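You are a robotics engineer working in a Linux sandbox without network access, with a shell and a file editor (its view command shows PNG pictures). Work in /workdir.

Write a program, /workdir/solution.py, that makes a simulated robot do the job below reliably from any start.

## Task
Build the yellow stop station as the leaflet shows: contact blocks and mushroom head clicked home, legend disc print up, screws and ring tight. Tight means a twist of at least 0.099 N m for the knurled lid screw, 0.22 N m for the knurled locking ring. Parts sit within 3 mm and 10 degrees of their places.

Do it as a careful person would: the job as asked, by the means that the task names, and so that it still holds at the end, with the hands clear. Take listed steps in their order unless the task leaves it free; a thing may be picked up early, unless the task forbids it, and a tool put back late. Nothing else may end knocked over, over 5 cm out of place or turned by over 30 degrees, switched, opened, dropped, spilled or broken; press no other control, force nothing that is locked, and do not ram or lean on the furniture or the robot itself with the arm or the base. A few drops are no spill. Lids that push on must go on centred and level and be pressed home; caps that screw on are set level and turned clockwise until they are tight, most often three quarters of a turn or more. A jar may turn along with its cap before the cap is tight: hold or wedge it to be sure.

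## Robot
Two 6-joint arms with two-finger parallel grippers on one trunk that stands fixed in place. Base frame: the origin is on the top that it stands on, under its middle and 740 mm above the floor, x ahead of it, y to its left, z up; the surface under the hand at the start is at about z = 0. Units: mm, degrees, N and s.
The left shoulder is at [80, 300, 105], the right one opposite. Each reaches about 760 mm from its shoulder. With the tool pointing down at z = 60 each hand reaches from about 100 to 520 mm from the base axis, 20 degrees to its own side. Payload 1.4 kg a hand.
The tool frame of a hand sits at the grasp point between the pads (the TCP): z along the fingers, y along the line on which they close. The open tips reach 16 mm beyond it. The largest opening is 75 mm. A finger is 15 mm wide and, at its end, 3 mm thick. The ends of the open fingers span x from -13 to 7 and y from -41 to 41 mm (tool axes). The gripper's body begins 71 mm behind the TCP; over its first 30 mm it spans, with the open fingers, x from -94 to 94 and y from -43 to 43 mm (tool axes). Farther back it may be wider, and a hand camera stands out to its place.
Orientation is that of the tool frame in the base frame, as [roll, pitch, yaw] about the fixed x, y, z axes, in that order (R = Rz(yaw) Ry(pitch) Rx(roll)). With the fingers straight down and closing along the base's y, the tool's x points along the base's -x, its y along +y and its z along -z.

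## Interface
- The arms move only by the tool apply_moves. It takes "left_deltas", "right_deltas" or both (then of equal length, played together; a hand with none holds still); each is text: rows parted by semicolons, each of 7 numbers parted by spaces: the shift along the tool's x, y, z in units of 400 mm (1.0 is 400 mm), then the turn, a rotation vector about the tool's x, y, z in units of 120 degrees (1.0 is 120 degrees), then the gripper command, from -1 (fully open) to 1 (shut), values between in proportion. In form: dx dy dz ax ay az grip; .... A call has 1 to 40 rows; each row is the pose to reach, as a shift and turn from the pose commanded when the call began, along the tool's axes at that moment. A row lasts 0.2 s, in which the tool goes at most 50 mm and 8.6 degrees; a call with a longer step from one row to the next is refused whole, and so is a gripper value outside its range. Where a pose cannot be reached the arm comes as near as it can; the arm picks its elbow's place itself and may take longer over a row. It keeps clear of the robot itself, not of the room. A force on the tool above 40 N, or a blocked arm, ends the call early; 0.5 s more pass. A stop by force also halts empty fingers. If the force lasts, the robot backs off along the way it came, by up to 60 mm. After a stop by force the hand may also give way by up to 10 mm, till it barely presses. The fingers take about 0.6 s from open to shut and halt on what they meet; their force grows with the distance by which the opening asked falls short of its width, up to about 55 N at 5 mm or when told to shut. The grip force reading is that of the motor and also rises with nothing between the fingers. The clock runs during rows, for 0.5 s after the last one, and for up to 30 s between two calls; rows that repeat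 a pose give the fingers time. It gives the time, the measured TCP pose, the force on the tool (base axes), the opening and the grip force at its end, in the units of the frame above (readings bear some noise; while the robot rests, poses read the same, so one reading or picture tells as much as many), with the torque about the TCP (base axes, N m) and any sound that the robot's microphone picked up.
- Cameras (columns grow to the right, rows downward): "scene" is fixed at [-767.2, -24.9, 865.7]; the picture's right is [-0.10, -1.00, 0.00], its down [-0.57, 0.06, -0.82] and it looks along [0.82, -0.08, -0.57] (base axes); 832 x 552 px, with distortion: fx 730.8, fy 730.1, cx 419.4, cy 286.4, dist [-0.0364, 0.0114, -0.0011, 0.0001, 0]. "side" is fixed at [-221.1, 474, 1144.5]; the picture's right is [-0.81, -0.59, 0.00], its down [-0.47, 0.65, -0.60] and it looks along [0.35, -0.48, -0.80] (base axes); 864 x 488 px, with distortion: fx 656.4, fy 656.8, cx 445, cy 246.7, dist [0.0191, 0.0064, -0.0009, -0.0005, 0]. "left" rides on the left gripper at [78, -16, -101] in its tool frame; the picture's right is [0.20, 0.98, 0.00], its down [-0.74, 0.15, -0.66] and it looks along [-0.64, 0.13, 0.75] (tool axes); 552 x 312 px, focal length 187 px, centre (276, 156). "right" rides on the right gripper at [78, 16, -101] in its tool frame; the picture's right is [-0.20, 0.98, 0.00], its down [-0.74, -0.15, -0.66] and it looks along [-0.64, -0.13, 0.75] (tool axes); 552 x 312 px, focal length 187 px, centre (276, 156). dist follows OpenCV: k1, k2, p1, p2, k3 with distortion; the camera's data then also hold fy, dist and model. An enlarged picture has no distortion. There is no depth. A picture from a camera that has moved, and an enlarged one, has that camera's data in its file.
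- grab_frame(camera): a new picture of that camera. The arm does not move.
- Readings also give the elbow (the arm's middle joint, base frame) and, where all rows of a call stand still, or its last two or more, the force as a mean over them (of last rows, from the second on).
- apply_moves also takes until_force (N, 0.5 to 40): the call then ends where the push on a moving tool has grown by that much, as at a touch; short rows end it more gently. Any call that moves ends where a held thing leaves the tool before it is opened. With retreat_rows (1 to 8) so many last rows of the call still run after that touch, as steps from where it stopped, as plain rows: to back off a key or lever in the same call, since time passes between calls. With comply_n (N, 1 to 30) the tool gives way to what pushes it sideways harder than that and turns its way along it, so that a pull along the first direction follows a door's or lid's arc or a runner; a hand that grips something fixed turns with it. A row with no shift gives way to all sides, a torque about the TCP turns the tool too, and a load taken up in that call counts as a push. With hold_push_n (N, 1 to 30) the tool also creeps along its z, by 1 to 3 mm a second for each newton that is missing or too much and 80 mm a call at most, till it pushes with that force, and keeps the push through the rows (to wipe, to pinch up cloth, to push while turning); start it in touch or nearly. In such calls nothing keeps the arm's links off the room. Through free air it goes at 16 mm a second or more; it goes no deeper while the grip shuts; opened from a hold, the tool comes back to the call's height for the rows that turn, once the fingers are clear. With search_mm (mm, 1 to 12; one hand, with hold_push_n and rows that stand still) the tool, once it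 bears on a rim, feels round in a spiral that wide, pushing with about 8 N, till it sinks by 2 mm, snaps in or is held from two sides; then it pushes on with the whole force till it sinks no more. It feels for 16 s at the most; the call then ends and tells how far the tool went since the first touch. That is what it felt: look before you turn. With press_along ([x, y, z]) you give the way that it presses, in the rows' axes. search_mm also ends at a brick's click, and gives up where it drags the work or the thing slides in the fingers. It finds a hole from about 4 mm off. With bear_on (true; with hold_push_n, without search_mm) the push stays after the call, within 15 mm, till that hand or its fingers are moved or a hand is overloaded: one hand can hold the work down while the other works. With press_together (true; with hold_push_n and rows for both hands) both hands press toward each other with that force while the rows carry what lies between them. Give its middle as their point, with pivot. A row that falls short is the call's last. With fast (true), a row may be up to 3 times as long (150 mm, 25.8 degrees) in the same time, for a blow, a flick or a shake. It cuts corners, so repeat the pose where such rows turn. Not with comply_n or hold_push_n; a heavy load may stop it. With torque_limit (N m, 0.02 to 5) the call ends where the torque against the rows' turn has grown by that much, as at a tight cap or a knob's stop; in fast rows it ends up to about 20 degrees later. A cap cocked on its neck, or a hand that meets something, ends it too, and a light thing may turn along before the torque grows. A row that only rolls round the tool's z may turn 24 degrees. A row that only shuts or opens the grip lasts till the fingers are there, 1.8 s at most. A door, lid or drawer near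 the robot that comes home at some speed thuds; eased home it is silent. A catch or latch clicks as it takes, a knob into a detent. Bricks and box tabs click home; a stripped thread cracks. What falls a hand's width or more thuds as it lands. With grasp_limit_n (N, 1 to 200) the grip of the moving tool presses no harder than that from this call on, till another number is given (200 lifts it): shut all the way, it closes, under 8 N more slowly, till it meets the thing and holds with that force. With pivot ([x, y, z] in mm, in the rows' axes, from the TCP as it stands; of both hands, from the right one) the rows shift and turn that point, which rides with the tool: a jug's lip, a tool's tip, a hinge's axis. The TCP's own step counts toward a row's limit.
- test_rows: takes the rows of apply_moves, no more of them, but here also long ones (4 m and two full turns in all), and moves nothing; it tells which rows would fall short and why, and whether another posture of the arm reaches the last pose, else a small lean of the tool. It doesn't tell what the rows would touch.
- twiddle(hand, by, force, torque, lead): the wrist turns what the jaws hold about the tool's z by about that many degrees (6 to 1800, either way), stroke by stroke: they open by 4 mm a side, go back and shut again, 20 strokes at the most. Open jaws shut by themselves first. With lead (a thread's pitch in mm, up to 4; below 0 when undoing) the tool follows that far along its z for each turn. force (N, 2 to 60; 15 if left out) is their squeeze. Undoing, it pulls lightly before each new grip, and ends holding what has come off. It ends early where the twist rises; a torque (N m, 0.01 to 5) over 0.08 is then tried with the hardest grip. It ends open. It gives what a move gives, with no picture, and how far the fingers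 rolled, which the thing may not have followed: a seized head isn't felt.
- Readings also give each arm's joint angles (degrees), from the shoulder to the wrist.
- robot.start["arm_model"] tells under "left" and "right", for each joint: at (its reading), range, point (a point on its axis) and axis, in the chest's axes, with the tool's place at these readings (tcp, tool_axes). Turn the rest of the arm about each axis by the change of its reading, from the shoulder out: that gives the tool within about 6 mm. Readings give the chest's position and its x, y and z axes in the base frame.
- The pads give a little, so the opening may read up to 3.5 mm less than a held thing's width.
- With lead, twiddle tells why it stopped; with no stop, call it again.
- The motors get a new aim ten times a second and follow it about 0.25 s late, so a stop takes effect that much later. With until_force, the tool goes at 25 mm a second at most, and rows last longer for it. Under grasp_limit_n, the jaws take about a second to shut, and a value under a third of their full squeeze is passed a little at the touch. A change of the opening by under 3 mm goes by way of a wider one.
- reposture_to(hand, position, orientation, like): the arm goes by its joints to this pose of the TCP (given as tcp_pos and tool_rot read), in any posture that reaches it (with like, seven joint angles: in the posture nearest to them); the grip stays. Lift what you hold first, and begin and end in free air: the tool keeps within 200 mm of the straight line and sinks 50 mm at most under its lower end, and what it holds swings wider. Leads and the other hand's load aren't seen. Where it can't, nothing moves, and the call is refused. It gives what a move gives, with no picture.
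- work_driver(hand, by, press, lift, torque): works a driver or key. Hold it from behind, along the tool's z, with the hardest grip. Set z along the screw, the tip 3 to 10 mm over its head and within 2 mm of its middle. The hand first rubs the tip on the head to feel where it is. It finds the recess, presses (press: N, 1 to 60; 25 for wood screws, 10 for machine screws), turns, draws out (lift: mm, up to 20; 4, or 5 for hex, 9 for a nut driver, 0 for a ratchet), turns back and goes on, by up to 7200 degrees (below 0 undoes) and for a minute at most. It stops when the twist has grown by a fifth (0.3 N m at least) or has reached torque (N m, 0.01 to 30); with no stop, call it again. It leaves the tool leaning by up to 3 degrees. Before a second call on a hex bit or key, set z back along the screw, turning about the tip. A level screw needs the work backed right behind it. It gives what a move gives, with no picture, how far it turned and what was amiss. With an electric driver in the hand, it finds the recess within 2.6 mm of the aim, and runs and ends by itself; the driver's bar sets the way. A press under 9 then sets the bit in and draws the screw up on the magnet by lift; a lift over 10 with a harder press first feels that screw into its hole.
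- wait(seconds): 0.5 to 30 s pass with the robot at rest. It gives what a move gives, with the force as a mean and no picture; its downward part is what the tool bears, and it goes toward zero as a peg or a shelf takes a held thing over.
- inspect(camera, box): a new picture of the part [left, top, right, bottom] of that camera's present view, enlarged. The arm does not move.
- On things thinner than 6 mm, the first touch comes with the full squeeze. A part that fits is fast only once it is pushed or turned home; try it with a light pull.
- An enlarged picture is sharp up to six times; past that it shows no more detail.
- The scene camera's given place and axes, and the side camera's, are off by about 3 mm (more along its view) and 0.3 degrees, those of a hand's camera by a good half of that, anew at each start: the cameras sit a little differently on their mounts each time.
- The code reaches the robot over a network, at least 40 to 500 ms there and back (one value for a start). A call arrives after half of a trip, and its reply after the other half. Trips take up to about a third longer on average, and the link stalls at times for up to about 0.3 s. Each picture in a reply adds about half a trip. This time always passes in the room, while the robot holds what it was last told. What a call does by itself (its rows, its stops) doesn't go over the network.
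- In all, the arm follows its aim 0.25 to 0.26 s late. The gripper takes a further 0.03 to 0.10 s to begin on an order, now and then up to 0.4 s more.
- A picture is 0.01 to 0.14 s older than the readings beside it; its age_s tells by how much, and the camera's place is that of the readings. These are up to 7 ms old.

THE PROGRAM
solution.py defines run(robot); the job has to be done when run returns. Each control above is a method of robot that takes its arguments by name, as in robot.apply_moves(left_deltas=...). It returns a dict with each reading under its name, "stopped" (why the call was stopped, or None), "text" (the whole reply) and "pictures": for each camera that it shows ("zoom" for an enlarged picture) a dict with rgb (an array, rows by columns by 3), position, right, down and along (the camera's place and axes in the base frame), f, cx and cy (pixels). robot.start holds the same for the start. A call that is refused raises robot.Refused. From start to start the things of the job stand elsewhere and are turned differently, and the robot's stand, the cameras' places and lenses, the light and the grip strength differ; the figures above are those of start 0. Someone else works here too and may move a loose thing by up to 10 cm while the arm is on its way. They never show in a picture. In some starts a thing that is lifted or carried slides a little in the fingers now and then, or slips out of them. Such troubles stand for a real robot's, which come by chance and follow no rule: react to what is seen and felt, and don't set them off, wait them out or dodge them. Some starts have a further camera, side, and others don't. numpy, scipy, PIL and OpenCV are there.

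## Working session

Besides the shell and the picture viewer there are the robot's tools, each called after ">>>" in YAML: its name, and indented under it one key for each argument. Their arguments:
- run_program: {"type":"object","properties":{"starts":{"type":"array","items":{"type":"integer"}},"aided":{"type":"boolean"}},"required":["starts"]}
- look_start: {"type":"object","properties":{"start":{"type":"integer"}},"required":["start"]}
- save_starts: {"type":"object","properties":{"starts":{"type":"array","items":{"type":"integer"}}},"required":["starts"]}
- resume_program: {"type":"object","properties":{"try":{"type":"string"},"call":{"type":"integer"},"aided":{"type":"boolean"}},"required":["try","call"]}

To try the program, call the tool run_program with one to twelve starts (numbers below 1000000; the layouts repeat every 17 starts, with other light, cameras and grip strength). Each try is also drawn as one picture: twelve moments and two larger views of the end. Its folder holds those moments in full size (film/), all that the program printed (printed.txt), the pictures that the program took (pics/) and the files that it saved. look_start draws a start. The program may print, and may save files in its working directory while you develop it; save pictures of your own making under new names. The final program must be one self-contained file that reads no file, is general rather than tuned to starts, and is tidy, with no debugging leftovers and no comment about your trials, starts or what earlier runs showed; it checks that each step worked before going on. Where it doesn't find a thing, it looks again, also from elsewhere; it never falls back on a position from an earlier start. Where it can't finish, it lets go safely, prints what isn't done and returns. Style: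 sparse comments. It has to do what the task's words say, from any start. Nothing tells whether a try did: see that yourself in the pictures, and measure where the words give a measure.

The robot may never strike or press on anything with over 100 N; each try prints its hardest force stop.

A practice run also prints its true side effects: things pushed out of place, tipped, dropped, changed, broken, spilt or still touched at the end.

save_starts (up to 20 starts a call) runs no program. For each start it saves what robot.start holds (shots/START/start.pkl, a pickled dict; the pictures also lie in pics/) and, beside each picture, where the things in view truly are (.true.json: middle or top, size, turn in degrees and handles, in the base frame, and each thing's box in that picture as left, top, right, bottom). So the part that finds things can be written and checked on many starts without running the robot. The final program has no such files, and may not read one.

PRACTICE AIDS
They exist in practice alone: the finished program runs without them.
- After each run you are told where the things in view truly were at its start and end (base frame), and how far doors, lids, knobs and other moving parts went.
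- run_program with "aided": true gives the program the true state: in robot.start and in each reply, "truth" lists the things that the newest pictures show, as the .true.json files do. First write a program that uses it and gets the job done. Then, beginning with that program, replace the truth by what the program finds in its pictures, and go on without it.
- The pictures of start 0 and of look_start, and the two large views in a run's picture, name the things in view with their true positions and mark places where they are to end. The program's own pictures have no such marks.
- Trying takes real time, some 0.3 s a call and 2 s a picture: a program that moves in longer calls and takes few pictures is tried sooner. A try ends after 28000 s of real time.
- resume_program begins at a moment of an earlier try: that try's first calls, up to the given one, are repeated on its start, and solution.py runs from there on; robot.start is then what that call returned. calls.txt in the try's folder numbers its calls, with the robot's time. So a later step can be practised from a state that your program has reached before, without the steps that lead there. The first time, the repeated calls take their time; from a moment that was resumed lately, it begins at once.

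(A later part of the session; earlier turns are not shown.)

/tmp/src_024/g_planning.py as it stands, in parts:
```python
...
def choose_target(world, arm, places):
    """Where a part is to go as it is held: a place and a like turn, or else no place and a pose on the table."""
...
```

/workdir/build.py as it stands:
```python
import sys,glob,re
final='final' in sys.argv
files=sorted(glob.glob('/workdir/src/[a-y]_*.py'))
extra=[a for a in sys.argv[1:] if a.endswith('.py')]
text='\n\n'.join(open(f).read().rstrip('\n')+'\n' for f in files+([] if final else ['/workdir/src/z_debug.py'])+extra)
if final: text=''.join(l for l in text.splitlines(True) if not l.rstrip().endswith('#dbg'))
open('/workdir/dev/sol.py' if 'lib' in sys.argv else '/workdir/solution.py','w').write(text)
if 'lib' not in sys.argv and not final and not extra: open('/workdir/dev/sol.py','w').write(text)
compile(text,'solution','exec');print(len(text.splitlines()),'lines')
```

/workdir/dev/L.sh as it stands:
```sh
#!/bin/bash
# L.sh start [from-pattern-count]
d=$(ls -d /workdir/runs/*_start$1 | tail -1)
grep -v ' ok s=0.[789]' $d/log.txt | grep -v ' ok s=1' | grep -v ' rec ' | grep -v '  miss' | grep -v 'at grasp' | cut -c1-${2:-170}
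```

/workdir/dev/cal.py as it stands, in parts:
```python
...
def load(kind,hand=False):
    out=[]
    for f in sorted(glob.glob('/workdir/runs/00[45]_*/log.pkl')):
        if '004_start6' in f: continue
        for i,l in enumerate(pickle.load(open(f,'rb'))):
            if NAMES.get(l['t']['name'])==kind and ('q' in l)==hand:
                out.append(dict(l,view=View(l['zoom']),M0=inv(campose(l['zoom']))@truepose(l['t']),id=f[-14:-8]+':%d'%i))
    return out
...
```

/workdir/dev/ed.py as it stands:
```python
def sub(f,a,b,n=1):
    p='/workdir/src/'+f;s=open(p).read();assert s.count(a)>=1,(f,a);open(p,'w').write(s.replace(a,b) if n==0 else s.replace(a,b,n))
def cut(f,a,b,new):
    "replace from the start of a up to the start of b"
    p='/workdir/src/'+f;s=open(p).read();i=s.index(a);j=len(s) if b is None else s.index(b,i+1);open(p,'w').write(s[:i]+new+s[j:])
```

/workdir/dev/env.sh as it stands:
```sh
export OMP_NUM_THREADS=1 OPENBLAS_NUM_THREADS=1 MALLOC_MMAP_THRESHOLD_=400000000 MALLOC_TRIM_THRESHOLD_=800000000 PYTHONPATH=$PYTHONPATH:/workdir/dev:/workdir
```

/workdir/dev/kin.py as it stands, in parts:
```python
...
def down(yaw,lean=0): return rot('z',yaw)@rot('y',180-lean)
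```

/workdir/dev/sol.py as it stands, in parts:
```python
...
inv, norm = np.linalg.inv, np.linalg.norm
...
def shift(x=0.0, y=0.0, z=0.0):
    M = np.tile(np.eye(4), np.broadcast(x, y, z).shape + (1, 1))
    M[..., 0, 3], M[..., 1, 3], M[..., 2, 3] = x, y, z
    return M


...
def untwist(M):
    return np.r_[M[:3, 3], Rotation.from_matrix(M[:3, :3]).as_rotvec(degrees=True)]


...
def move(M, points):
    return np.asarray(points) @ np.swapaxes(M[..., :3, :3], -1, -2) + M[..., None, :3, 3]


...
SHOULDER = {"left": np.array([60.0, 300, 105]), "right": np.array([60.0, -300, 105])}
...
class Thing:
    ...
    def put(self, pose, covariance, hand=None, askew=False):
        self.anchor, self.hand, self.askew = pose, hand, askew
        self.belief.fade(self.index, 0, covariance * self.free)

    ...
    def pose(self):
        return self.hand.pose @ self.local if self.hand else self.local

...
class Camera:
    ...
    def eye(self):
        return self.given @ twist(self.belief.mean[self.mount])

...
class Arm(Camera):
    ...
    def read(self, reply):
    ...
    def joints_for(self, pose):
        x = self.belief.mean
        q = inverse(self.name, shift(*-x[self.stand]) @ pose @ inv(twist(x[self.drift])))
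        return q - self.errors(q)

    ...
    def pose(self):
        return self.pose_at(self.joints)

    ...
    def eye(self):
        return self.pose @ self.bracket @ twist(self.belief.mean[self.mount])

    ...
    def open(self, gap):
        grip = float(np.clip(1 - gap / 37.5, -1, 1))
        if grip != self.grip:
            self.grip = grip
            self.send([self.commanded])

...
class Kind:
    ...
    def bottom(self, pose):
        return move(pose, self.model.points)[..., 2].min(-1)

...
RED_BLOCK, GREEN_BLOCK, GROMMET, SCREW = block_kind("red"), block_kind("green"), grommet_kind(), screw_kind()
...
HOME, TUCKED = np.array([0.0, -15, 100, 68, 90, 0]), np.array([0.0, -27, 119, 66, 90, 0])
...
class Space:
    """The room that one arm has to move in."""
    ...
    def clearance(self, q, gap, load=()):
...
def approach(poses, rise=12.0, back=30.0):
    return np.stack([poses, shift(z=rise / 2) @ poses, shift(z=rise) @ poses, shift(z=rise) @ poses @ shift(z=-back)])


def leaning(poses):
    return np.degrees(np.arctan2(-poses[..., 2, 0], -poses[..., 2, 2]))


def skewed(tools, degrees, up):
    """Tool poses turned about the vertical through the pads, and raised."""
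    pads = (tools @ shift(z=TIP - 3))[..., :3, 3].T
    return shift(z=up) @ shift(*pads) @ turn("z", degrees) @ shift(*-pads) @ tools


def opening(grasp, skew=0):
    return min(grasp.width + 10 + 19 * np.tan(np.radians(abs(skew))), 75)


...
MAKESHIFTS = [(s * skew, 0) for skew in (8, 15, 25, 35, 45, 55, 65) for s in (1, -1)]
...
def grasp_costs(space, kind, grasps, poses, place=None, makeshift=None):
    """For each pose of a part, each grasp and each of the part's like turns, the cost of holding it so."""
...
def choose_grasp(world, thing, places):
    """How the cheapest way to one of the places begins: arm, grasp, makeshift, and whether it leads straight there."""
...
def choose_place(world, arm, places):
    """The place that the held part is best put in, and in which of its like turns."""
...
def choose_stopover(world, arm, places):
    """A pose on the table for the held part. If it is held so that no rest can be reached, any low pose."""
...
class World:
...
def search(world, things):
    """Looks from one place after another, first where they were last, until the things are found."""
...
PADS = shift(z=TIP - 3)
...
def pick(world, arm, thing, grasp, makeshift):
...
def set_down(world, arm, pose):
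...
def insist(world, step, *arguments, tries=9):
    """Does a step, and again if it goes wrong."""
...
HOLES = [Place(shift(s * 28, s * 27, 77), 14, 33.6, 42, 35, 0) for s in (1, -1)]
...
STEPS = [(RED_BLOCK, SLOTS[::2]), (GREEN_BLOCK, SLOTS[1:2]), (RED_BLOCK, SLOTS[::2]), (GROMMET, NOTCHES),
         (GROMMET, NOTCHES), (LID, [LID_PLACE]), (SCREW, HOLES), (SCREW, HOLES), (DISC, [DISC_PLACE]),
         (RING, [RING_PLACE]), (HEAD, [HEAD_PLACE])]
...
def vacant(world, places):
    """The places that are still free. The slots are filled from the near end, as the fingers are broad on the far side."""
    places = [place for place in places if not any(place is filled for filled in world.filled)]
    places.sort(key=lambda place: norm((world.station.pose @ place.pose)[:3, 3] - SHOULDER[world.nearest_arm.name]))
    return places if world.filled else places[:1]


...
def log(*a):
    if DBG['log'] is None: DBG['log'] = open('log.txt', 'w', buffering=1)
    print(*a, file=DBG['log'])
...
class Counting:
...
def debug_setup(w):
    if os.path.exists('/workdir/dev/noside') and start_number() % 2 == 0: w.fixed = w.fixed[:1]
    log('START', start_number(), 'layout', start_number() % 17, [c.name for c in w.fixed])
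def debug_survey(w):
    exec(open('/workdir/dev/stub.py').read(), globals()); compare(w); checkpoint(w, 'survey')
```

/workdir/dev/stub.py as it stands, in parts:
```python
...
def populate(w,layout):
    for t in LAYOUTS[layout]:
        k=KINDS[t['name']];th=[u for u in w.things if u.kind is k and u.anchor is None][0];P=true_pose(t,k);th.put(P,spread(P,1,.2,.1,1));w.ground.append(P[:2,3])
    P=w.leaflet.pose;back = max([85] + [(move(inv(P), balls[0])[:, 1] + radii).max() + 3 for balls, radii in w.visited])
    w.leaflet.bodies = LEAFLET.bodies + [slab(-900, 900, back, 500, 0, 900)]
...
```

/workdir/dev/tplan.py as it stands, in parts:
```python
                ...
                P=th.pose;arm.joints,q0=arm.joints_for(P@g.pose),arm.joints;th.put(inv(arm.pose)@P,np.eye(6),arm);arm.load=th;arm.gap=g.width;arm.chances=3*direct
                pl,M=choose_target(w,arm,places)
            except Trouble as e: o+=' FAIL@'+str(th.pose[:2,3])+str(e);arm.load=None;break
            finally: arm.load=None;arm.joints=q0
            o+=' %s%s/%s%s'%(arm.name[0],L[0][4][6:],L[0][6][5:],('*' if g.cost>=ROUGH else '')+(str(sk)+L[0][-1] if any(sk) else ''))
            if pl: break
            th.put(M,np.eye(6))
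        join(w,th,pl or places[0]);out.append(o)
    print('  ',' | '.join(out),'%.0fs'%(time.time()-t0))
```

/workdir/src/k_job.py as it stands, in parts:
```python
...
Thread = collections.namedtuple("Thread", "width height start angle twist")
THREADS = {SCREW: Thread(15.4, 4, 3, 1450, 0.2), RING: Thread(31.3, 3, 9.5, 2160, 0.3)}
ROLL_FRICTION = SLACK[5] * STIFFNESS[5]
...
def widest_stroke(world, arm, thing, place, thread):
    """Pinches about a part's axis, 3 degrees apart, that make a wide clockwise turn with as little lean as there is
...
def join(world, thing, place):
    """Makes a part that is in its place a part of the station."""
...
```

```bash
cd /workdir; dev/L.sh 1021 260 | head -70; cat $(ls -d runs/*1021 | tail -1)/printed.txt
```

```text
  strokes [(6, 80, 71.0), (12, 66, 48.0), (18, 62, 35.0), (24, 60, 24.0), (30, 58, 13.0)]
  stroke 237 True 14.4 [0.04, -0.28, 0.06] t=584
  stroke 474 True 15.0 [-0.01, -0.23, 0.04] t=595
  stroke 711 True 15.0 [0.03, -0.17, 0.05] t=607
  stroke 948 True 14.6 [0.02, -0.28, 0.09] t=619
  stroke 1185 True 14.8 [0.02, -0.31, 0.06] t=631
  stroke 1422 True 14.8 [-0.15, -0.15, 0.07] t=643
  STOP right 651.2 stopped in row 4 (right hand): the torque grew by the amount asked; the commanded pose is now the measured one [] [1.8, 0.5, 1.0]
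  stroke 1464 False 15.0 [0.0, 0.09, -0.08] t=651
[{'name': 'stop station base', 'centre': [392.0, -185.0, 24.0], 'size': [140.0, 120.0, 48.0], 'yaw': -45.0, 'tilt': 0, 'foot_top_z': [0.0, 48.0]}, {'name': 'cable grommet', 'centre': [371.0, -165.0, 33.0], 'size': [15.0, 21.0, 20.0], 'yaw': 135.0, 'tilt': 1, '
yaw before 79.0
  wring [0.09 0.17 0.14 0.2  0.24 0.07 0.25 0.18 0.24 0.19 0.28] z 92.3
yaw after 66.0
    best_of screw [0.8  0.81 0.85 0.85 0.23 0.28 0.27 0.23 0.11 0.04 0.1  0.06 0.06 0.06 0.07]
  height screw 0.81 [ 0.08  0.45  1.49  0.01 -0.01 -0.  ]
  strokes [(6, 80, 71.0), (12, 64, 46.0), (18, 62, 35.0), (24, 60, 24.0), (30, 58, 13.0)]
[72. 69. 66. 63. 60. 57. 54. 51. 48. 45. 42. 39. 36. 33. 30. 27. 24. 21. 18. 15.]
[ 67.  69.  72.  75.  78.  81.  84.  87.  90.  93.  96. 100. 103. 106. 109. 112. 115. 118. 121. 125.]
[-0.17 -0.19 -0.17 -0.28 -0.23 -0.15 -0.18 -0.12 -0.05 -0.08 -0.1  -0.05 -0.08 -0.06 -0.02 -0.05 -0.06 -0.02 -0.07 -0.08]
[-0.29 -0.39 -0.33 -0.32 -0.27 -0.26 -0.23 -0.25 -0.18 -0.18 -0.19 -0.13 -0.13 -0.11 -0.08 -0.12 -0.1  -0.13 -0.13 -0.04]
[14.4 14.4 14.4 14.4 14.4 14.4 14.4 14.4 14.4 14.4 14.4 14.4 14.4 14.4 14.4 14.4 14.4 14.4 14.4 14.4]
[18. 21. 24. 27. 30. 33. 36. 39. 42. 45. 48. 51. 54. 57. 60. 63. 66. 69. 72. 75. 78. 81. 84. 87. 90. 93. 96.]
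[122. 120. 117. 114. 111. 108. 105. 102. 100.  97.  94.  91.  88.  85.  83.  80.  78.  75.  73.  70.  68.  66.  64.  62.  61.  58.  54.]
[0.02 0.05 0.06 0.05 0.07 0.06 0.04 0.14 0.07 0.06 0.09 0.11 0.18 0.16 0.15 0.19 0.22 0.28 0.24 0.23 0.24 0.35 0.3  0.38 0.31 0.32 0.12]
[0.09 0.13 0.21 0.13 0.15 0.18 0.16 0.14 0.18 0.24 0.25 0.24 0.22 0.24 0.27 0.34 0.31 0.37 0.39 0.43 0.48 0.46 0.48 0.52 0.51 0.52 0.27]
[14.4 14.4 14.4 14.4 14.4 14.4 14.4 14.4 14.4 14.4 14.4 14.4 14.4 14.4 14.4 14.4 14.4 14.4 14.4 14.4 14.4 14.4 14.4 14.4 14.3 14.3 14.3]
```

```bash
cd /workdir; . dev/env.sh
python3 - <<'EOF'
from ed import *
sub('k_job.py','1450, 0.2)','1450, 0.19)')
s=open('/workdir/dev/tplan.py').read()
s=s.replace("pl,M=choose_target(w,arm,places)","pl,M=choose_place(w,arm,places) if direct else (None,None)\n                if not pl: M=choose_stopover(w,arm,places)")
s=s.replace("th.put(M,np.eye(6))","th.put(shift(z=-kind.bottom(M))@M,np.eye(6))")
s=s.replace("(str(sk)+L[0][-1] if any(sk) else ''))","(str(sk) if any(sk) else '')+('>%s'%L[1][2] if pl else ''))")
s=s.replace("        join(w,th","        if kind in THREADS and pl:\n            th.put(w.station.pose@pl.pose,np.eye(6));L=[];log=lambda *a:L.append(a)\n            try: tl,en=widest_stroke(w,w.nearest_arm,th,pl,THREADS[kind]);o+=' st%d/%d'%(3*len(tl),leaning(tl[0]))\n            except Trouble as e: o+=' NOSTROKE'\n        join(w,th")
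open('/workdir/dev/tplan.py','w').write(s)
EOF
python3 build.py lib; (python3 dev/tplan.py 0 1 2 3 4 5 6 7 8 > /tmp/a.txt 2>&1 & python3 dev/tplan.py 9 10 11 12 13 14 15 16 > /tmp/b.txt 2>&1; wait); cat /tmp/a.txt /tmp/b.txt
```

```text
2120 lines
== layout 0 [ 303. -132.]
   red b r4.1/12>4.0 | green r3.6/12>3.4 | red b r4.4/12>4.0 | gromm r3.7/12>3.4 | gromm r11.1/-25 r3.7/12>3.6 | lid r3.2/12>3.2 | screw r13.4/-12 r6.2/-35>4.8 st246/0 | screw r12.8/12 r6.1/-35>4.8 st249/0 | legen r3.7/22>3.6 | ring r3.8/12>3.4 st249/0 | mushr r3.2/12>3.2 47s
== layout 1 [ 392. -185.]
   red b r5.2/22>4.7 | green r4.2/12>4.1 | red b r4.9/12>4.7 | gromm r4.7/22>4.4 | gromm r4.3/12>4.3 | lid r4.1/22>4.0 | screw r13.0/0 r6.7/-35>5.3 st243/0 | screw r22.5/40(-25, 0) r7.3/-35>5.3 st246/0 | legen r4.3/22>4.1 | ring r4.3/12>4.0 st246/0 | mushr r3.8/12>3.7 35s
== layout 2 [ 330. -224.]
   red b r4.0/12>4.0 | green r3.4/12>3.3 | red b r4.0/12>3.9 | gromm r3.3/12>3.3 | gromm r3.7/12>3.5 | lid r3.2/12>3.1 | screw r12.0/12 r6.1/-35>4.6 st249/0 | screw r12.5/12 r6.0/-35>4.6 st249/0 | legen r3.6/22>3.5 | ring r7.4/32>6.9 st246/0 | mushr r4.2/0>4.0 34s
== layout 3 [ 380. -214.]
   red b r4.6/12>4.4 | green r3.8/12>3.8 | red b r4.5/12>4.4 | gromm r3.8/12>3.7 | gromm r4.2/12>4.0 | lid r3.6/12>3.5 | screw r7.3/-35>5.1 st246/0 | screw r13.3/12 r6.5/-35>5.1 st246/0 | legen r4.0/22>3.9 | ring r5.6/22>4.6 st246/0 | mushr r3.9/12>3.5 20s
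== layout 4 [ 367. -121.]
   red b r4.8/12>4.6 | green r4.0/12>4.0 | red b r4.7/12>4.6 | gromm r4.0/12>4.0 | gromm r4.5/12>4.2 | lid r3.8/12>3.7 | screw r12.7/12 r6.7/-35>5.3 st243/0 | screw r6.7/-35>5.3 st243/0 | legen r4.3/22>4.2 | ring r4.7/12>4.0 st243/0 | mushr r3.8/12>3.8 20s
== layout 5 [ 369. -103.]
   red b r4.7/12>4.7 | green r4.3/12>4.1 | red b r4.7/12>4.7 | gromm r4.1/12>4.1 | gromm r14.5/-12* r4.3/12>4.3 | lid r3.9/12>3.9 | screw r13.3/12 r7.0/-35>5.4 st246/0 | screw r7.0/-35>5.4 st243/0 | legen r4.5/22>4.3 | ring r5.4/22>5.0 st243/0 | mushr r3.9/12>3.9 24s
== layout 6 [ 282. -148.]
   red b r12.5/-25 r4.4/12>4.1 | green l10.0/32>7.2 | red b r4.4/12>4.0 | gromm r3.3/12>3.3 | gromm l9.8/40 r3.5/12>3.4 | lid r3.0/12>2.9 | screw r12.6/22 r5.9/-35>4.5 st246/0 | screw r32.7/12(0, 4) r6.2/-35>4.6 st249/0 | legen r3.1/12>3.1 | ring r3.5/12>3.2 st249/0 | mushr r3.0/12>2.9 54s
== layout 7 [ 329. -306.]
   red b r3.9/12>3.8 | green r3.4/12>3.1 | red b r3.9/12>3.8 | gromm r3.2/12>3.1 | gromm r3.4/12>3.3 | lid r3.1/12>3.0 | screw r12.9/12 r5.9/-35>4.5 st246/0 | screw r13.5/22 r6.1/-35>4.6 st252/0 | legen r4.8/32>4.6 | ring r3.9/12>3.2 st249/0 | mushr r2.9/12>2.9 27s
== layout 8 [282.  74.]
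   red b l4.6/12>4.5 | green l3.9/12>3.9 | red b l4.6/12>4.5 | gromm l4.0/12>3.8 | gromm l4.0/12>4.0 | lid r6.8/12>4.8 | screw r9.1/-35>6.1 st243/0 | screw r12.3/12 r7.5/-35>6.1 st246/0 | legen r5.0/22>4.9 | ring r5.5/12>5.1 st246/0 | mushr l3.4/12>3.4 16s
== layout 9 [305.  83.]
   red b l4.6/12>4.5 | green l4.0/12>3.9 | red b l9.1/-12>8.2 | gromm l4.3/12>3.8 | gromm l4.4/12>4.1 | lid l5.3/32>5.1 | screw l13.2/0 l6.4/-35>5.0 st243/0 | screw l13.6/22 l7.5/-35>5.1 st249/0 | legen l5.4/32>5.2 | ring l4.2/12>3.7 st246/0 | mushr l3.6/12>3.5 33s
== layout 10 [ 400. -129.]
   red b r5.0/12>5.0 | green r4.5/12>4.3 | red b r5.2/12>5.0 | gromm r4.3/12>4.3 | gromm r4.6/12>4.5 | lid r4.0/12>4.0 | screw r7.1/-35>5.6 st243/0 | screw r14.4/22 r6.9/-35>5.6 st243/0 | legen r5.2/22>4.5 | ring r4.6/12>4.3 st243/0 | mushr r4.1/12>4.1 21s
== layout 11 [ 403. -191.]
   red b r5.5/0>5.4 | green r4.5/12>4.2 | red b r6.2/0>5.6 | gromm r4.3/12>4.1 | gromm r4.4/12>4.4 | lid r3.9/12>3.9 | screw r12.9/-12 r6.7/-35>5.4 st243/0 | screw r13.6/12 r6.7/-35>5.4 st246/0 | legen r5.7/32>5.5 | ring r4.4/12>4.1 st243/0 | mushr r3.8/12>3.8 36s
== layout 12 [ 288. -193.]
   red b r3.9/12>3.9 | green r3.3/12>3.2 | red b r4.3/22>3.8 | gromm r3.1/12>3.1 | gromm r3.4/12>3.4 | lid r2.9/12>2.8 | screw r17.6/12(15, 0) r5.9/-35>4.4 st249/0 | screw r6.0/-35>4.6 st252/0 | legen r3.0/12>2.9 | ring r3.4/12>3.0 st249/0 | mushr r2.8/12>2.8 22s
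== layout 13 [ 361. -163.]
   red b r4.5/12>4.4 | green r3.8/12>3.7 | red b r4.4/12>4.4 | gromm r3.8/12>3.7 | gromm r4.2/12>3.9 | lid r3.5/12>3.5 | screw r12.4/12 r6.5/-35>5.1 st246/0 | screw r14.8/40 r6.6/-35>5.1 st246/0 | legen r4.2/22>3.9 | ring r4.2/12>3.8 st246/0 | mushr r3.5/12>3.5 33s
== layout 14 [ 259. -305.]
   red b r3.4/12>3.3 | green r2.7/12>2.6 | red b r3.3/12>3.2 | gromm r2.7/12>2.5 | gromm r3.3/12>2.9 | lid r2.3/12>2.3 | screw r11.6/12 r5.7/-35>4.3 st255/0 | screw r13.2/32 r6.0/-35>4.5 st255/0 | legen r2.7/12>2.6 | ring r2.9/12>2.6 st255/0 | mushr r2.4/12>2.3 32s
== layout 15 [ 378. -187.]
   red b r5.1/12>4.6 | green r4.3/12>4.0 | red b r4.7/12>4.6 | gromm r4.0/12>3.9 | gromm r4.6/22>4.3 | lid r3.7/12>3.6 | screw r12.7/12 r6.6/-35>5.1 st243/0 | screw r36.6/40(0, 4) r8.7/-35>5.2 st246/0 | legen r4.1/22>4.0 | ring r4.2/12>3.8 st246/0 | mushr r3.6/12>3.6 34s
== layout 16 [ 371. -143.]
   red b r4.8/12>4.6 | green r4.0/12>4.0 | red b r4.7/12>4.6 | gromm r4.2/12>3.9 | gromm r4.7/12>4.2 | lid r3.8/12>3.7 | screw r12.5/12 r6.7/-35>5.3 st243/0 | screw r12.8/12 r6.6/-35>5.3 st246/0 | legen r5.8/32>5.6 | ring r8.1/32>7.6 st243/0 | mushr r3.7/12>3.7 29s
```

```bash
cd /workdir; . dev/env.sh; cat > /tmp/t.py <<'EOF'
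exec(open('/workdir/dev/sol.py').read());exec(open('/workdir/dev/stub.py').read())
import sys
class R: pass
for s in (15,6,1,12,13):
  for dx,dq in ((0,0),(-15,0),(-15,3),(-15,-3),(12,0)):
    r=R();r.start=pickle.load(open(f'/workdir/shots/{s}/start.pkl','rb'));w=World(r);populate(w,s%17);w.belief.mean[w.arms[0].stand]=[dx,0,0];w.belief.mean[w.arms[0].offsets[3]]=dq
    for a in w.arms: a.joints=TUCKED+[-30 if a.name=='right' else 10,0,0,0,0,0]
    w.arms[0].met=True
    for kind,places in STEPS[:7]:
        th=min([t for t in w.things if t.kind is kind],key=lambda t:norm(t.middle-w.station.middle));join(w,th,vacant(w,places)[0])
    th=[t for t in w.things if t.kind is SCREW][0];P=th.pose;o=P[:2,3]-SHOULDER['right'][:2]
    if dx==0: print('layout',s,P[:2,3],'r',norm(o).round(),'head dir rel',(np.degrees(np.arctan2(P[1,2],P[0,2])-np.arctan2(o[1],o[0]))).round(),[(t.kind.name,(t.pose[:2,3]-P[:2,3]).round()) for t in w.things if t is not th and norm(t.pose[:2,3]-P[:2,3])<130])
    L=[];log=lambda *a:L.append(a)
    try: choose_grasp(w,th,vacant(w,HOLES));print('   ',dx,dq,*L[0][3:13])
    except Trouble as e: print('   ',dx,dq,e)
EOF
python3 /tmp/t.py
```

```text
layout 15 [ 738.3  -283.52] r 678.0 head dir rel 57.0 []
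    0 0 right total 36.5 via table lean 40 w 15.4 0.0 (0, 4) tilt -0.50 up
    -15 0 right total 43.6 via table lean -35 w 15.4 0.0 (0, 6) tilt 0.50 up
    -15 3 right total 41.8 via table lean -35 w 15.4 0.0 (0, 6) tilt 0.50 up
    -15 -3 right total 43.6 via table lean -35 w 15.4 0.0 (0, 6) tilt 0.50 up
    12 0 right total 34.4 via table lean 46 w 3.4 6.0 (-8, 0) tilt -0.26 up
layout 6 [ 661.95 -220.19] r 607.0 head dir rel -54.0 []
    0 0 right total 32.6 via table lean 12 w 15.4 0.0 (0, 4) tilt 0.50 up
    -15 0 right total 37.1 via table lean 32 w 15.4 0.0 (15, 6) tilt 0.50 up
    -15 3 right total 36.9 via table lean 32 w 15.4 0.0 (15, 6) tilt 0.50 up
    -15 -3 right total 37.5 via table lean 32 w 15.4 0.0 (15, 6) tilt 0.50 up
    12 0 right total 32.4 via table lean 12 w 15.4 0.0 (0, 4) tilt 0.50 up
layout 1 [ 610.29 -500.23] r 586.0 head dir rel 71.0 []
    0 0 right total 22.5 via table lean 40 w 15.4 0.0 (-25, 0) tilt 0.00 up
    -15 0 right total 24.1 via table lean 46 w 15.4 0.0 (-25, 0) tilt 0.00 up
    -15 3 right total 23.1 via table lean 46 w 15.4 0.0 (-25, 0) tilt 0.00 up
    -15 -3 right total 24.3 via table lean 40 w 15.4 0.0 (-25, 0) tilt 0.00 up
    12 0 right total 22.0 via table lean 40 w 15.4 0.0 (-15, 0) tilt 0.00 up
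layout 12 [ 343.69 -530.17] r 365.0 head dir rel 101.0 []
    0 0 right total 5.8 direct lean -35 w 15.4 0.0 None tilt 0.00 up
    -15 0 right total 5.8 direct lean -35 w 15.4 0.0 None tilt 0.00 up
    -15 3 right total 5.8 direct lean -35 w 15.4 0.0 None tilt 0.00 up
    -15 -3 right total 5.9 direct lean -35 w 15.4 0.0 None tilt 0.00 up
    12 0 right total 5.8 direct lean -35 w 15.4 0.0 None tilt 0.00 up
layout 13 [ 681.61 -286.45] r 622.0 head dir rel -148.0 [('legend disc', array([-80.,  36.]))]
    0 0 right total 14.7 via table lean 40 w 15.4 0.0 None tilt -0.00 up
    -15 0 right total 15.1 via table lean 46 w 15.4 0.0 None tilt -0.00 up
    -15 3 right total 15.1 via table lean 46 w 15.4 0.0 None tilt -0.00 up
    -15 -3 right total 15.1 via table lean 46 w 15.4 0.0 None tilt -0.00 up
    12 0 right total 14.5 via table lean 40 w 15.4 0.0 None tilt -0.00 up
```

>>> look_start:
  start: 6

```text
clock: 0.0
left_tcp_pos: [298.5, 243.2, 120.3]
left_tool_rot: [-179.8, -0.7, 180.0]
left_contact_force: [0.1, 0.6, -0.1]
left_ft_torque: [0.01, 0.0, -0.02]
left_finger_gap: 75.0
left_grasp_force: 0.1
left_joint angles: [11.2, 4.1, 0.0, 101.6, 75.0, 89.6, 11.1]
left_elbow: [98.5, 292.1, 367.7]
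right_tcp_pos: [397.7, -295.7, 124.0]
right_tool_rot: [179.6, -0.9, 179.8]
right_contact_force: [0.0, -1.0, -0.2]
right_ft_torque: [-0.01, 0.02, 0.0]
right_finger_gap: 75.1
right_grasp_force: 0.0
right_joint angles: [0.4, 25.6, 0.0, 73.5, 81.7, 89.6, 0.6]
right_elbow: [195.3, -299.5, 343.4]
chest position: [-0.0, 0.1, 105.0]
chest axes: [[1.0, 0.0, 0.0], [0.0, 1.0, 0.0], [0.0, 0.0, 1.0]]
pictures: runs/030_start6/pics/000_scene.png, runs/030_start6/pics/000_right.png, runs/030_start6/pics/000_left.png, runs/030_start6/pics/000_side.png
```

View /workdir/runs/030_start6/pics/000_side.png

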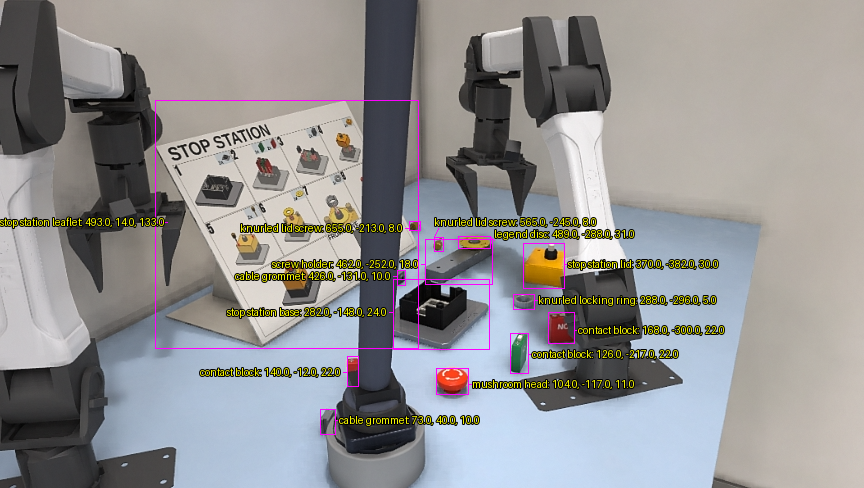

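```bash
cd /workdir; cat src/k_job.py | sed -n 110,240p
```

```text
def stands_below(world, arm, thing, place, limit):
    """Whether a loose part is in its place below a height, as seen from where the hand is or else from elsewhere."""
    views = itertools.chain([arm], vantages(arm, (world.station.pose @ place.pose)[:3, 3], ((0, 70), (50, 70), (-50, 70))))
    return any(height_of(world, arm, thing, place) < limit for _ in views)


def put_in(world, kind, places):
    """Fetches a part and leaves it in one of the places, a threaded one on the start of its thread."""
    arm, place, like = fetch(world, kind, places)
    thing = arm.load
    arm.chances -= 1
    insert(world, arm, place, like)
    let_go(arm, 7)
    released = arm.pose
    withdraw(arm, 20)
    if kind is GROMMET and 2.5 < height_of(world, arm, thing, place) < place.entry - 2:
        arm.open(8)
        arm.glide(shift(z=14) @ released)
        arm.sink(shift(z=-4) @ released)
        withdraw(arm, 20)
    limit = 4 + (THREADS[kind].start if kind in THREADS else 0)
    if not place.force and kind is not RING and not stands_below(world, arm, thing, place, limit):
        thing.lose(fallen=True)
        raise Trouble(f"the {kind.name} has not dropped into its place")
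    return thing, place


def widest_stroke(world, arm, thing, place, thread):
    """Pinches about a part's axis, 3 degrees apart, that make a wide clockwise turn with as little lean as there is
    room for, and at which of them the hand can come and go."""
    space, gap, strokes = Space(world, arm, [thing]), thread.width + 9, []
    for lean in range(0, 31, 6):
        tools = np.array([place.pose @ pinch(thread.height, azimuth, lean) for azimuth in range(180, -180, -3)])
        free, entry = (space.strain(np.stack([shift(z=up) @ world.station.pose @ tools for up in ups]), gap)
                       for ups in ((-1, 5), (0, 10, 20)))
        order = np.roll(np.arange(len(free)), -free.argmax())
        runs = [list(run) for ok, run in itertools.groupby(order, lambda k: free[k] < 4) if ok]
        strokes += [(len(run) - 1.5 * lean, tools[run], entry[run].argmin()) for run in runs
                    if len(run) > 20 and entry[run].min() < 5]
    if not strokes:
        raise Trouble(f"there is no room to turn the {thing.kind.name}")
    log("  strokes", [(round(leaning(s[1] @ inv(turn("z", 0)))[0]), len(s[1]), s[0]) for s in strokes])  #dbg
    return max(strokes, key=lambda stroke: stroke[0])[1:]


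def wring(arm, path, twist):
    """Turns on in small steps, with the hardest grip and bearing down, and tells whether the twist was reached."""
    lead, felt = arm.lead(arm.pose[:3, 3], 8), []
    arm.shut()
    arm.send(path[0] + np.outer([0.3, 0.7, 1], lead))
    for joints in path[1:]:
        arm.send([joints + lead])
        felt.append(arm.reply[arm.name + "_ft_torque"][2] - ROLL_FRICTION)
        if len(felt) > 3 and min(np.mean(felt[-4:]), felt[-1]) > twist or len(felt) > 9 and max(felt) < 0.4 * twist:
            break
    log("  wring", np.array(felt), "z %.1f" % arm.pose[2, 3])  #dbg
    arm.send(np.linspace(arm.commanded, arm.joints, 3)[1:])
    return np.mean(felt[-4:]) > twist


def screw_down(world, thing, place):
    """Runs a part down its thread stroke by stroke and tightens it."""
    def joints(poses, up=0.0):
        return arm.joints_for(shift(z=up) @ world.station.pose @ poses)

    def swing(start, end):
        """Takes the open fingers from one pinch of the stroke to another."""
        arm.open(gap)
        if start != end:
            arm.send(arm.rows_along(joints(tools[np.linspace(start, end, abs(end - start) + 1, dtype=int)], 1), 3.4), fast=True)

    def reached():
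        return abs(joints(tools)[:, 5] - arm.joints[5]).argmin()

    thread, limit, turned = THREADS[thing.kind], 0.1, 0
    if not search(world, [world.station]):
        raise Trouble("the base is not to be seen")
    arm = world.nearest_arm
    park(world.other(arm))
    (tools, entry), gap = widest_stroke(world, arm, thing, place, thread), thread.width + 9
    arm.open(gap)
    arm.travel(joints(tools[entry], 20))
    confirm(arm, world.station, border=15)
    arm.settle(shift(z=20) @ world.station.pose @ tools[entry], 6)
    arm.sink(world.station.pose @ tools[entry], 20)
    swing(entry, 0)
    for _ in range(20 + thread.angle // len(tools)):
        arm.shut(28)
        if abs(arm.gap - thread.width) > 4:
            raise Trouble(f"the {thing.kind.name} is not between the fingers")
        free = arm.send(arm.rows_along(joints(tools, -1), 3.4), fast=True, torque_limit=limit)
        turned += 3 * reached()
        log("  stroke", turned, free, arm.gap, arm.reply[arm.name + "_ft_torque"], "t=%.0f" % arm.reply["clock"])  #dbg
        swing(reached(), 0)
        world.station.loosen(spread(world.station.pose, 0.3, 0, 0, 0.5))
        arm.measure(arm.view_of(world.station), world.station)
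        if free and turned < 1.2 * thread.angle:
            continue
        arm.settle(world.station.pose @ tools[0], 6)
        tight = wring(arm, joints(np.array([blend(a, b, share) for a, b in zip(tools[:20], tools[1:]) for share in (0, 0.5)])), thread.twist)
        swing(reached(), entry if tight else 0)
        if tight:
            arm.glide(shift(z=20) @ arm.pose)
            height_of(world, arm, thing, place)  #dbg
            return
        if turned > 1.7 * thread.angle:
            break
        limit += 0.02
        arm.settle(world.station.pose @ tools[0], 6)
    raise Trouble(f"the {thing.kind.name} doesn't get tight")


def join(world, thing, place):
    """Makes a part that is in its place a part of the station."""
    station, solids, sign = world.station, world.station.model.solids, world.station.kind.sign
    if thing.kind is LID:
        solids, sign = [solids[0], box(-37, 37, -36, 36, 10, 43, "black", weight=0)], LID.sign._replace(height=68)
        station.loosen(spread(station.pose, 0.5, 1, 0.5, 0.5))
    station.kind = Kind(BASE.name, solids + [solid.moved(place.pose) for solid in thing.model.solids],
                        station.bodies + carried(thing.bodies, place.pose), sign, 2, least=BASE.least)
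    station.model, station.bodies = station.kind.model, station.kind.bodies
    station.loosen(spread(station.pose, 0.3, 0, 0, 0.3))
    world.things.remove(thing)
    world.filled.append(place)


def vacant(world, places):
    """The places that are still free. The slots are filled from the near end, as the fingers are broad on the far side."""
    places = [place for place in places if not any(place is filled for filled in world.filled)]
    places.sort(key=lambda place: norm((world.station.pose @ place.pose)[:3, 3] - SHOULDER[world.nearest_arm.name]))
    return places if world.filled else places[:1]
```

```bash
cd /workdir; . dev/env.sh; cat > /tmp/t.py <<'EOF'
exec(open('/workdir/dev/sol.py').read());exec(open('/workdir/dev/stub.py').read())
import sys
class R: pass
for s in (15,6,1):
  for dx,dq in ((0,0),(-15,0),(-22,0)):
    r=R();r.start=pickle.load(open(f'/workdir/shots/{s}/start.pkl','rb'));w=World(r);populate(w,s%17);w.belief.mean[w.arms[0].stand]=[dx,0,0];w.belief.mean[w.arms[0].offsets[3]]=dq
    for a in w.arms: a.joints=TUCKED+[-30 if a.name=='right' else 10,0,0,0,0,0]
    w.arms[0].met=True
    for kind,places in STEPS[:7]:
        th=min([t for t in w.things if t.kind is kind],key=lambda t:norm(t.middle-w.station.middle));join(w,th,vacant(w,places)[0])
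    th=[t for t in w.things if t.kind is SCREW][0];P=th.pose;sp=Space(w,w.arms[0],[th]);out=[]
    for v in [None]+MAKESHIFTS:
        c=grasp_costs(sp,SCREW,SCREW.grasps,P[None],None,v)[0]
        for g,k in zip(*np.nonzero(c<99)):
            T=skewed(P@SCREW.turns[k]@SCREW.grasps[g].pose,*(v or (0,0)))
            out.append((c[g,k],v,SCREW.grasps[g].width,leaning(T),T[2,1],w.arms[0].joints_for(T)))
    out.sort(key=lambda o:o[0]);print('layout',s,dx,len(out))
    for wd in (15.4,3.4):
        for o in [o for o in out if o[2]==wd][:3]: print('   %.1f'%o[0],o[1],o[2],'lean %.0f tilt %.2f'%o[3:5],o[5].round())
EOF
python3 /tmp/t.py; grep -h "SURVEY" runs/02[34]*/log.txt | cut -c1-60
```

```text
layout 15 0 27
   16.4 (0, 4) 15.4 lean 40 tilt -0.50 [ -0.  68.  35.  32.  70. -61.]
   18.3 (0, 4) 15.4 lean -25 tilt 0.50 [ -4.  69.  37.  37.  81. 114.]
   18.8 (0, 6) 15.4 lean 40 tilt -0.50 [ -0.  68.  34.  32.  70. -61.]
   18.9 (-15, 2) 3.4 lean 46 tilt -0.26 [ -4.  70.  29.  37.  66. -44.]
   19.9 (0, 2) 3.4 lean 40 tilt -0.50 [ -3.  62.  47.  26.  68. -63.]
   20.1 (0, 2) 3.4 lean 32 tilt -0.50 [ -0.  67.  35.  37.  77. -62.]
layout 15 -15 12
   21.7 (0, 6) 15.4 lean -35 tilt 0.50 [ -6.  76.  27.  36.  70. 114.]
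   20.5 (0, 2) 3.4 lean 40 tilt -0.50 [ -3.  70.  33.  33.  68. -63.]
   21.6 (0, 2) 3.4 lean -25 tilt 0.50 [ -6.  70.  34.  38.  79. 112.]
   27.2 (0, 4) 3.4 lean 40 tilt -0.50 [ -3.  70.  32.  34.  68. -63.]
layout 15 -22 5
   28.9 (-15, 4) 3.4 lean 40 tilt -0.50 [  0.  70.  32.  30.  81. -50.]
   35.5 (0, 6) 3.4 lean 46 tilt -0.50 [ -4.  70.  33.  30.  62. -63.]
   35.9 (-15, 6) 3.4 lean 40 tilt -0.50 [  0.  70.  32.  30.  81. -50.]
layout 6 0 16
   15.9 (0, 4) 15.4 lean 12 tilt 0.50 [ 1. 64. 38. 48. 79. 53.]
   18.2 (0, 6) 15.4 lean 12 tilt 0.50 [ 1. 64. 37. 48. 79. 53.]
   19.9 (15, 6) 15.4 lean 22 tilt 0.50 [ 1. 58. 49. 38. 79. 42.]
   19.6 (0, 2) 3.4 lean 12 tilt 0.50 [ 3. 56. 53. 40. 81. 55.]
   26.0 (0, 4) 3.4 lean 12 tilt 0.50 [ 3. 56. 53. 40. 81. 55.]
   27.9 (15, 4) 3.4 lean 22 tilt 0.50 [ 3. 52. 61. 32. 80. 44.]
layout 6 -15 12
   19.9 (15, 6) 15.4 lean 32 tilt 0.50 [ 3. 53. 61. 23. 87. 44.]
   20.2 (15, 6) 15.4 lean 22 tilt 0.50 [ 1. 65. 36. 44. 79. 42.]
   22.4 (-15, 6) 15.4 lean 12 tilt -0.50 [   4.   66.   32.   60.   67. -114.]
   19.6 (0, 2) 3.4 lean 12 tilt 0.50 [ 3. 62. 42. 45. 81. 55.]
   26.1 (0, 4) 3.4 lean 12 tilt 0.50 [ 3. 62. 42. 46. 81. 55.]
   27.9 (15, 4) 3.4 lean 22 tilt 0.50 [ 3. 57. 52. 36. 80. 44.]
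layout 6 -22 8
   19.9 (15, 6) 15.4 lean 32 tilt 0.50 [ 3. 55. 57. 25. 87. 44.]
   20.0 (0, 2) 3.4 lean 12 tilt 0.50 [ 3. 65. 35. 48. 81. 55.]
   26.5 (0, 4) 3.4 lean 12 tilt 0.50 [ 3. 65. 35. 49. 81. 55.]
   27.9 (15, 4) 3.4 lean 22 tilt 0.50 [ 3. 60. 47. 38. 80. 43.]
layout 1 0 263
   2.8 (-15, 0) 15.4 lean 46 tilt 0.00 [-28.  63.  39.  53.  50. -55.]
   3.4 (-25, 0) 15.4 lean 40 tilt 0.00 [-26.  60.  44.  48.  60. -44.]
   3.5 (-25, 0) 15.4 lean 46 tilt 0.00 [-27.  55.  57.  37.  55. -43.]
   6.0 (-15, 0) 3.4 lean 46 tilt 0.00 [-31.  62.  41.  55.  49. -58.]
   6.6 (-25, 0) 3.4 lean 40 tilt 0.00 [-28.  58.  47.  48.  58. -47.]
   6.8 (-25, 0) 3.4 lean 46 tilt 0.00 [-30.  54.  59.  38.  53. -46.]
layout 1 -15 214
   3.5 (-25, 0) 15.4 lean 46 tilt 0.00 [-26.  59.  48.  40.  55. -42.]
   4.9 (-25, 0) 15.4 lean 40 tilt 0.00 [-25.  67.  31.  55.  60. -43.]
   8.8 (0, 2) 15.4 lean 40 tilt -0.26 [-25.  63.  39.  53.  55. -74.]
   6.8 (-25, 0) 3.4 lean 46 tilt 0.00 [-29.  58.  51.  41.  54. -45.]
   6.9 (-25, 0) 3.4 lean 40 tilt 0.00 [-28.  64.  36.  53.  59. -46.]
   7.5 (-35, 0) 3.4 lean 40 tilt 0.00 [-27.  57.  51.  41.  64. -35.]
layout 1 -22 193
   3.6 (-25, 0) 15.4 lean 46 tilt 0.00 [-26.  61.  44.  42.  56. -42.]
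   9.2 (0, 2) 15.4 lean 46 tilt -0.26 [-27.  65.  38.  52.  48. -74.]
   9.6 (0, 2) 15.4 lean -35 tilt 0.26 [-31.  70.  35.  56.  57.  99.]
   6.8 (-25, 0) 3.4 lean 46 tilt 0.00 [-29.  60.  47.  43.  54. -45.]
   7.5 (-35, 0) 3.4 lean 40 tilt 0.00 [-26.  59.  46.  43.  64. -35.]
   7.6 (-35, 0) 3.4 lean 46 tilt 0.00 [-28.  54.  60.  30.  60. -33.]
SURVEY 2 [-1. -1. -0.] t=49 n=42 base 0/0 lid 1/0 lege 1/0 m
SURVEY 3 [0. 2. 0.] t=51 n=49 base 0/0 lid 1/1 lege 0/0 mush
SURVEY 1 [-3.  1. -0.] t=86 n=101 base 0/0 lid 1/0 lege 1/0 
SURVEY 5 [ 2. -1.  0.] t=54 n=60 base 0/0 lid 1/0 lege 1/0 m
SURVEY 6 [ 6. -2.  0.] t=60 n=49 base 0/0 lid 1/90 WRONG leg
SURVEY 8 [ 7. -7.  0.] t=20 n=57 base 0/0 lid 1/0 lege 1/0 m
SURVEY 9 [-1. -1.  0.] t=24 n=65 base 0/0 lid 2/0 lege 1/0 m
SURVEY 12 [11. -3.  0.] t=70 n=70 base 0/0 lid 2/0 lege 1/0 
SURVEY 13 [-1.  6. -0.] t=50 n=54 base 0/0 lid 1/0 lege 1/0 
SURVEY 15 [ 2. -1. -0.] t=68 n=52 base 0/0 lid 0/0 lege 1/0 
```

```bash
cd /workdir; . dev/env.sh; cat > /tmp/t.py <<'EOF'
exec(open('/workdir/dev/sol.py').read());exec(open('/workdir/dev/stub.py').read())
class R: pass
for s in (15,6):
    r=R();r.start=pickle.load(open(f'/workdir/shots/{s}/start.pkl','rb'));w=World(r);populate(w,s%17)
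    for a in w.arms: a.joints=TUCKED+[-30 if a.name=='right' else 10,0,0,0,0,0]
    w.arms[0].met=True
    for kind,places in STEPS[:7]:
        th=min([t for t in w.things if t.kind is kind],key=lambda t:norm(t.middle-w.station.middle));join(w,th,vacant(w,places)[0])
    th=[t for t in w.things if t.kind is SCREW][0];P=th.pose;sp=Space(w,w.arms[0],[th]);a=w.arms[0]
    print('layout',s,'in leaflet frame',move(inv(w.leaflet.pose),[P[:3,3],(P@shift(z=-28))[:3,3]]), w.leaflet.bodies[-1].pose[1,3]-w.leaflet.bodies[-1].half[1])
    k=np.argmax([(P@M@inv(SCREW.rests[0]))[2,2] for M in SCREW.turns])
    for sk in (-55,-35,-15,15,35,55):
      for g in SCREW.grasps:
        if g.width<4 and round(leaning(P@SCREW.turns[k]@g.pose)) in (32,40,46):
            W=approach(skewed(P@SCREW.turns[k]@g.pose,sk,0));q=a.joints_for(W)
            if not np.isnan(q).any() and abs(q[0,5])<100: print(sk,round(leaning(W[0])),q[0].round(),q[2].round(),sp.clearance(q,opening(g,sk)))
EOF
python3 /tmp/t.py
```

```text
layout 15 in leaflet frame [[ 273.51  -73.62    7.7 ]
 [ 281.23 -100.54    7.7 ]] 115.49929064301443
-55 46 [-1. 68. 33. 32. 87. -3.] [-1. 69. 30. 36. 87. -3.] [-28.99 -22.99 -16.99   3.85]
layout 6 in leaflet frame [[285.82 -41.15   7.7 ]
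 [257.82 -41.15   7.7 ]] 129.22155259397437
15 40 [ 15.  59.  46.  44. 117.  38.] [ 15.  59.  43.  47. 117.  38.] [-33.13 -30.13 -27.13 -23.89]
15 46 [ 16.  54.  59.  32. 122.  37.] [ 16.  53.  57.  34. 122.  37.] [-39.75 -36.75 -34.39 -25.36]
35 32 [ 11.  62.  38.  50. 102.  19.] [ 11.  63.  34.  53. 102.  19.] [-19.79 -19.79 -19.79  -8.38]
35 40 [ 12.  51.  62.  29. 105.  18.] [ 12.  51.  60.  32. 105.  18.] [-28.43 -25.43 -22.43 -11.87]
35 46 [ 13.  47.  73.  16. 107.  17.] [ 13.  46.  72.  19. 107.  17.] [-27.21 -24.21 -21.21 -11.33]
55 32 [ 9. 59. 44. 45. 90.  0.] [ 9. 59. 41. 48. 90.  0.] [-14.83 -12.35  -9.65  -2.75]
55 40 [ 9. 49. 66. 25. 90.  0.] [ 9. 49. 64. 27. 90.  0.] [-13.26 -13.26 -13.26  -1.63]
55 46 [ 9. 45. 78. 12. 90.  0.] [ 9. 44. 76. 14. 90.  0.] [-16.58 -16.58 -14.24  -3.77]
```

```bash
cd /workdir; . dev/env.sh; cat > dev/x23.py <<'EOF'
def far(world):
    things = [t for t in world.things if t.kind is SCREW]
    search(world, things)
    thing = max((t for t in things if not t.lost), key=lambda t: norm(t.middle - SHOULDER['right']))
    arm, grasp, makeshift, direct = choose_grasp(world, thing, HOLES)
    pick(world, arm, thing, grasp, makeshift)
    log('PICKED', untwist(inv(PADS) @ thing.local))
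    set_down(world, arm, choose_stopover(world, arm, HOLES))
    log('SET', thing.pose[:3, 3])
def run(robot):
    robot = Counting(robot); world = World(robot); debug_setup(world)
    insist(world, survey, tries=3); debug_survey(world)
    try: insist(world, far, tries=4)
    except Trouble: pass
    log('END t=%.0f' % world.arms[0].reply['clock'])
EOF
python3 build.py dev/x23.py
```

```text
2137 lines
```

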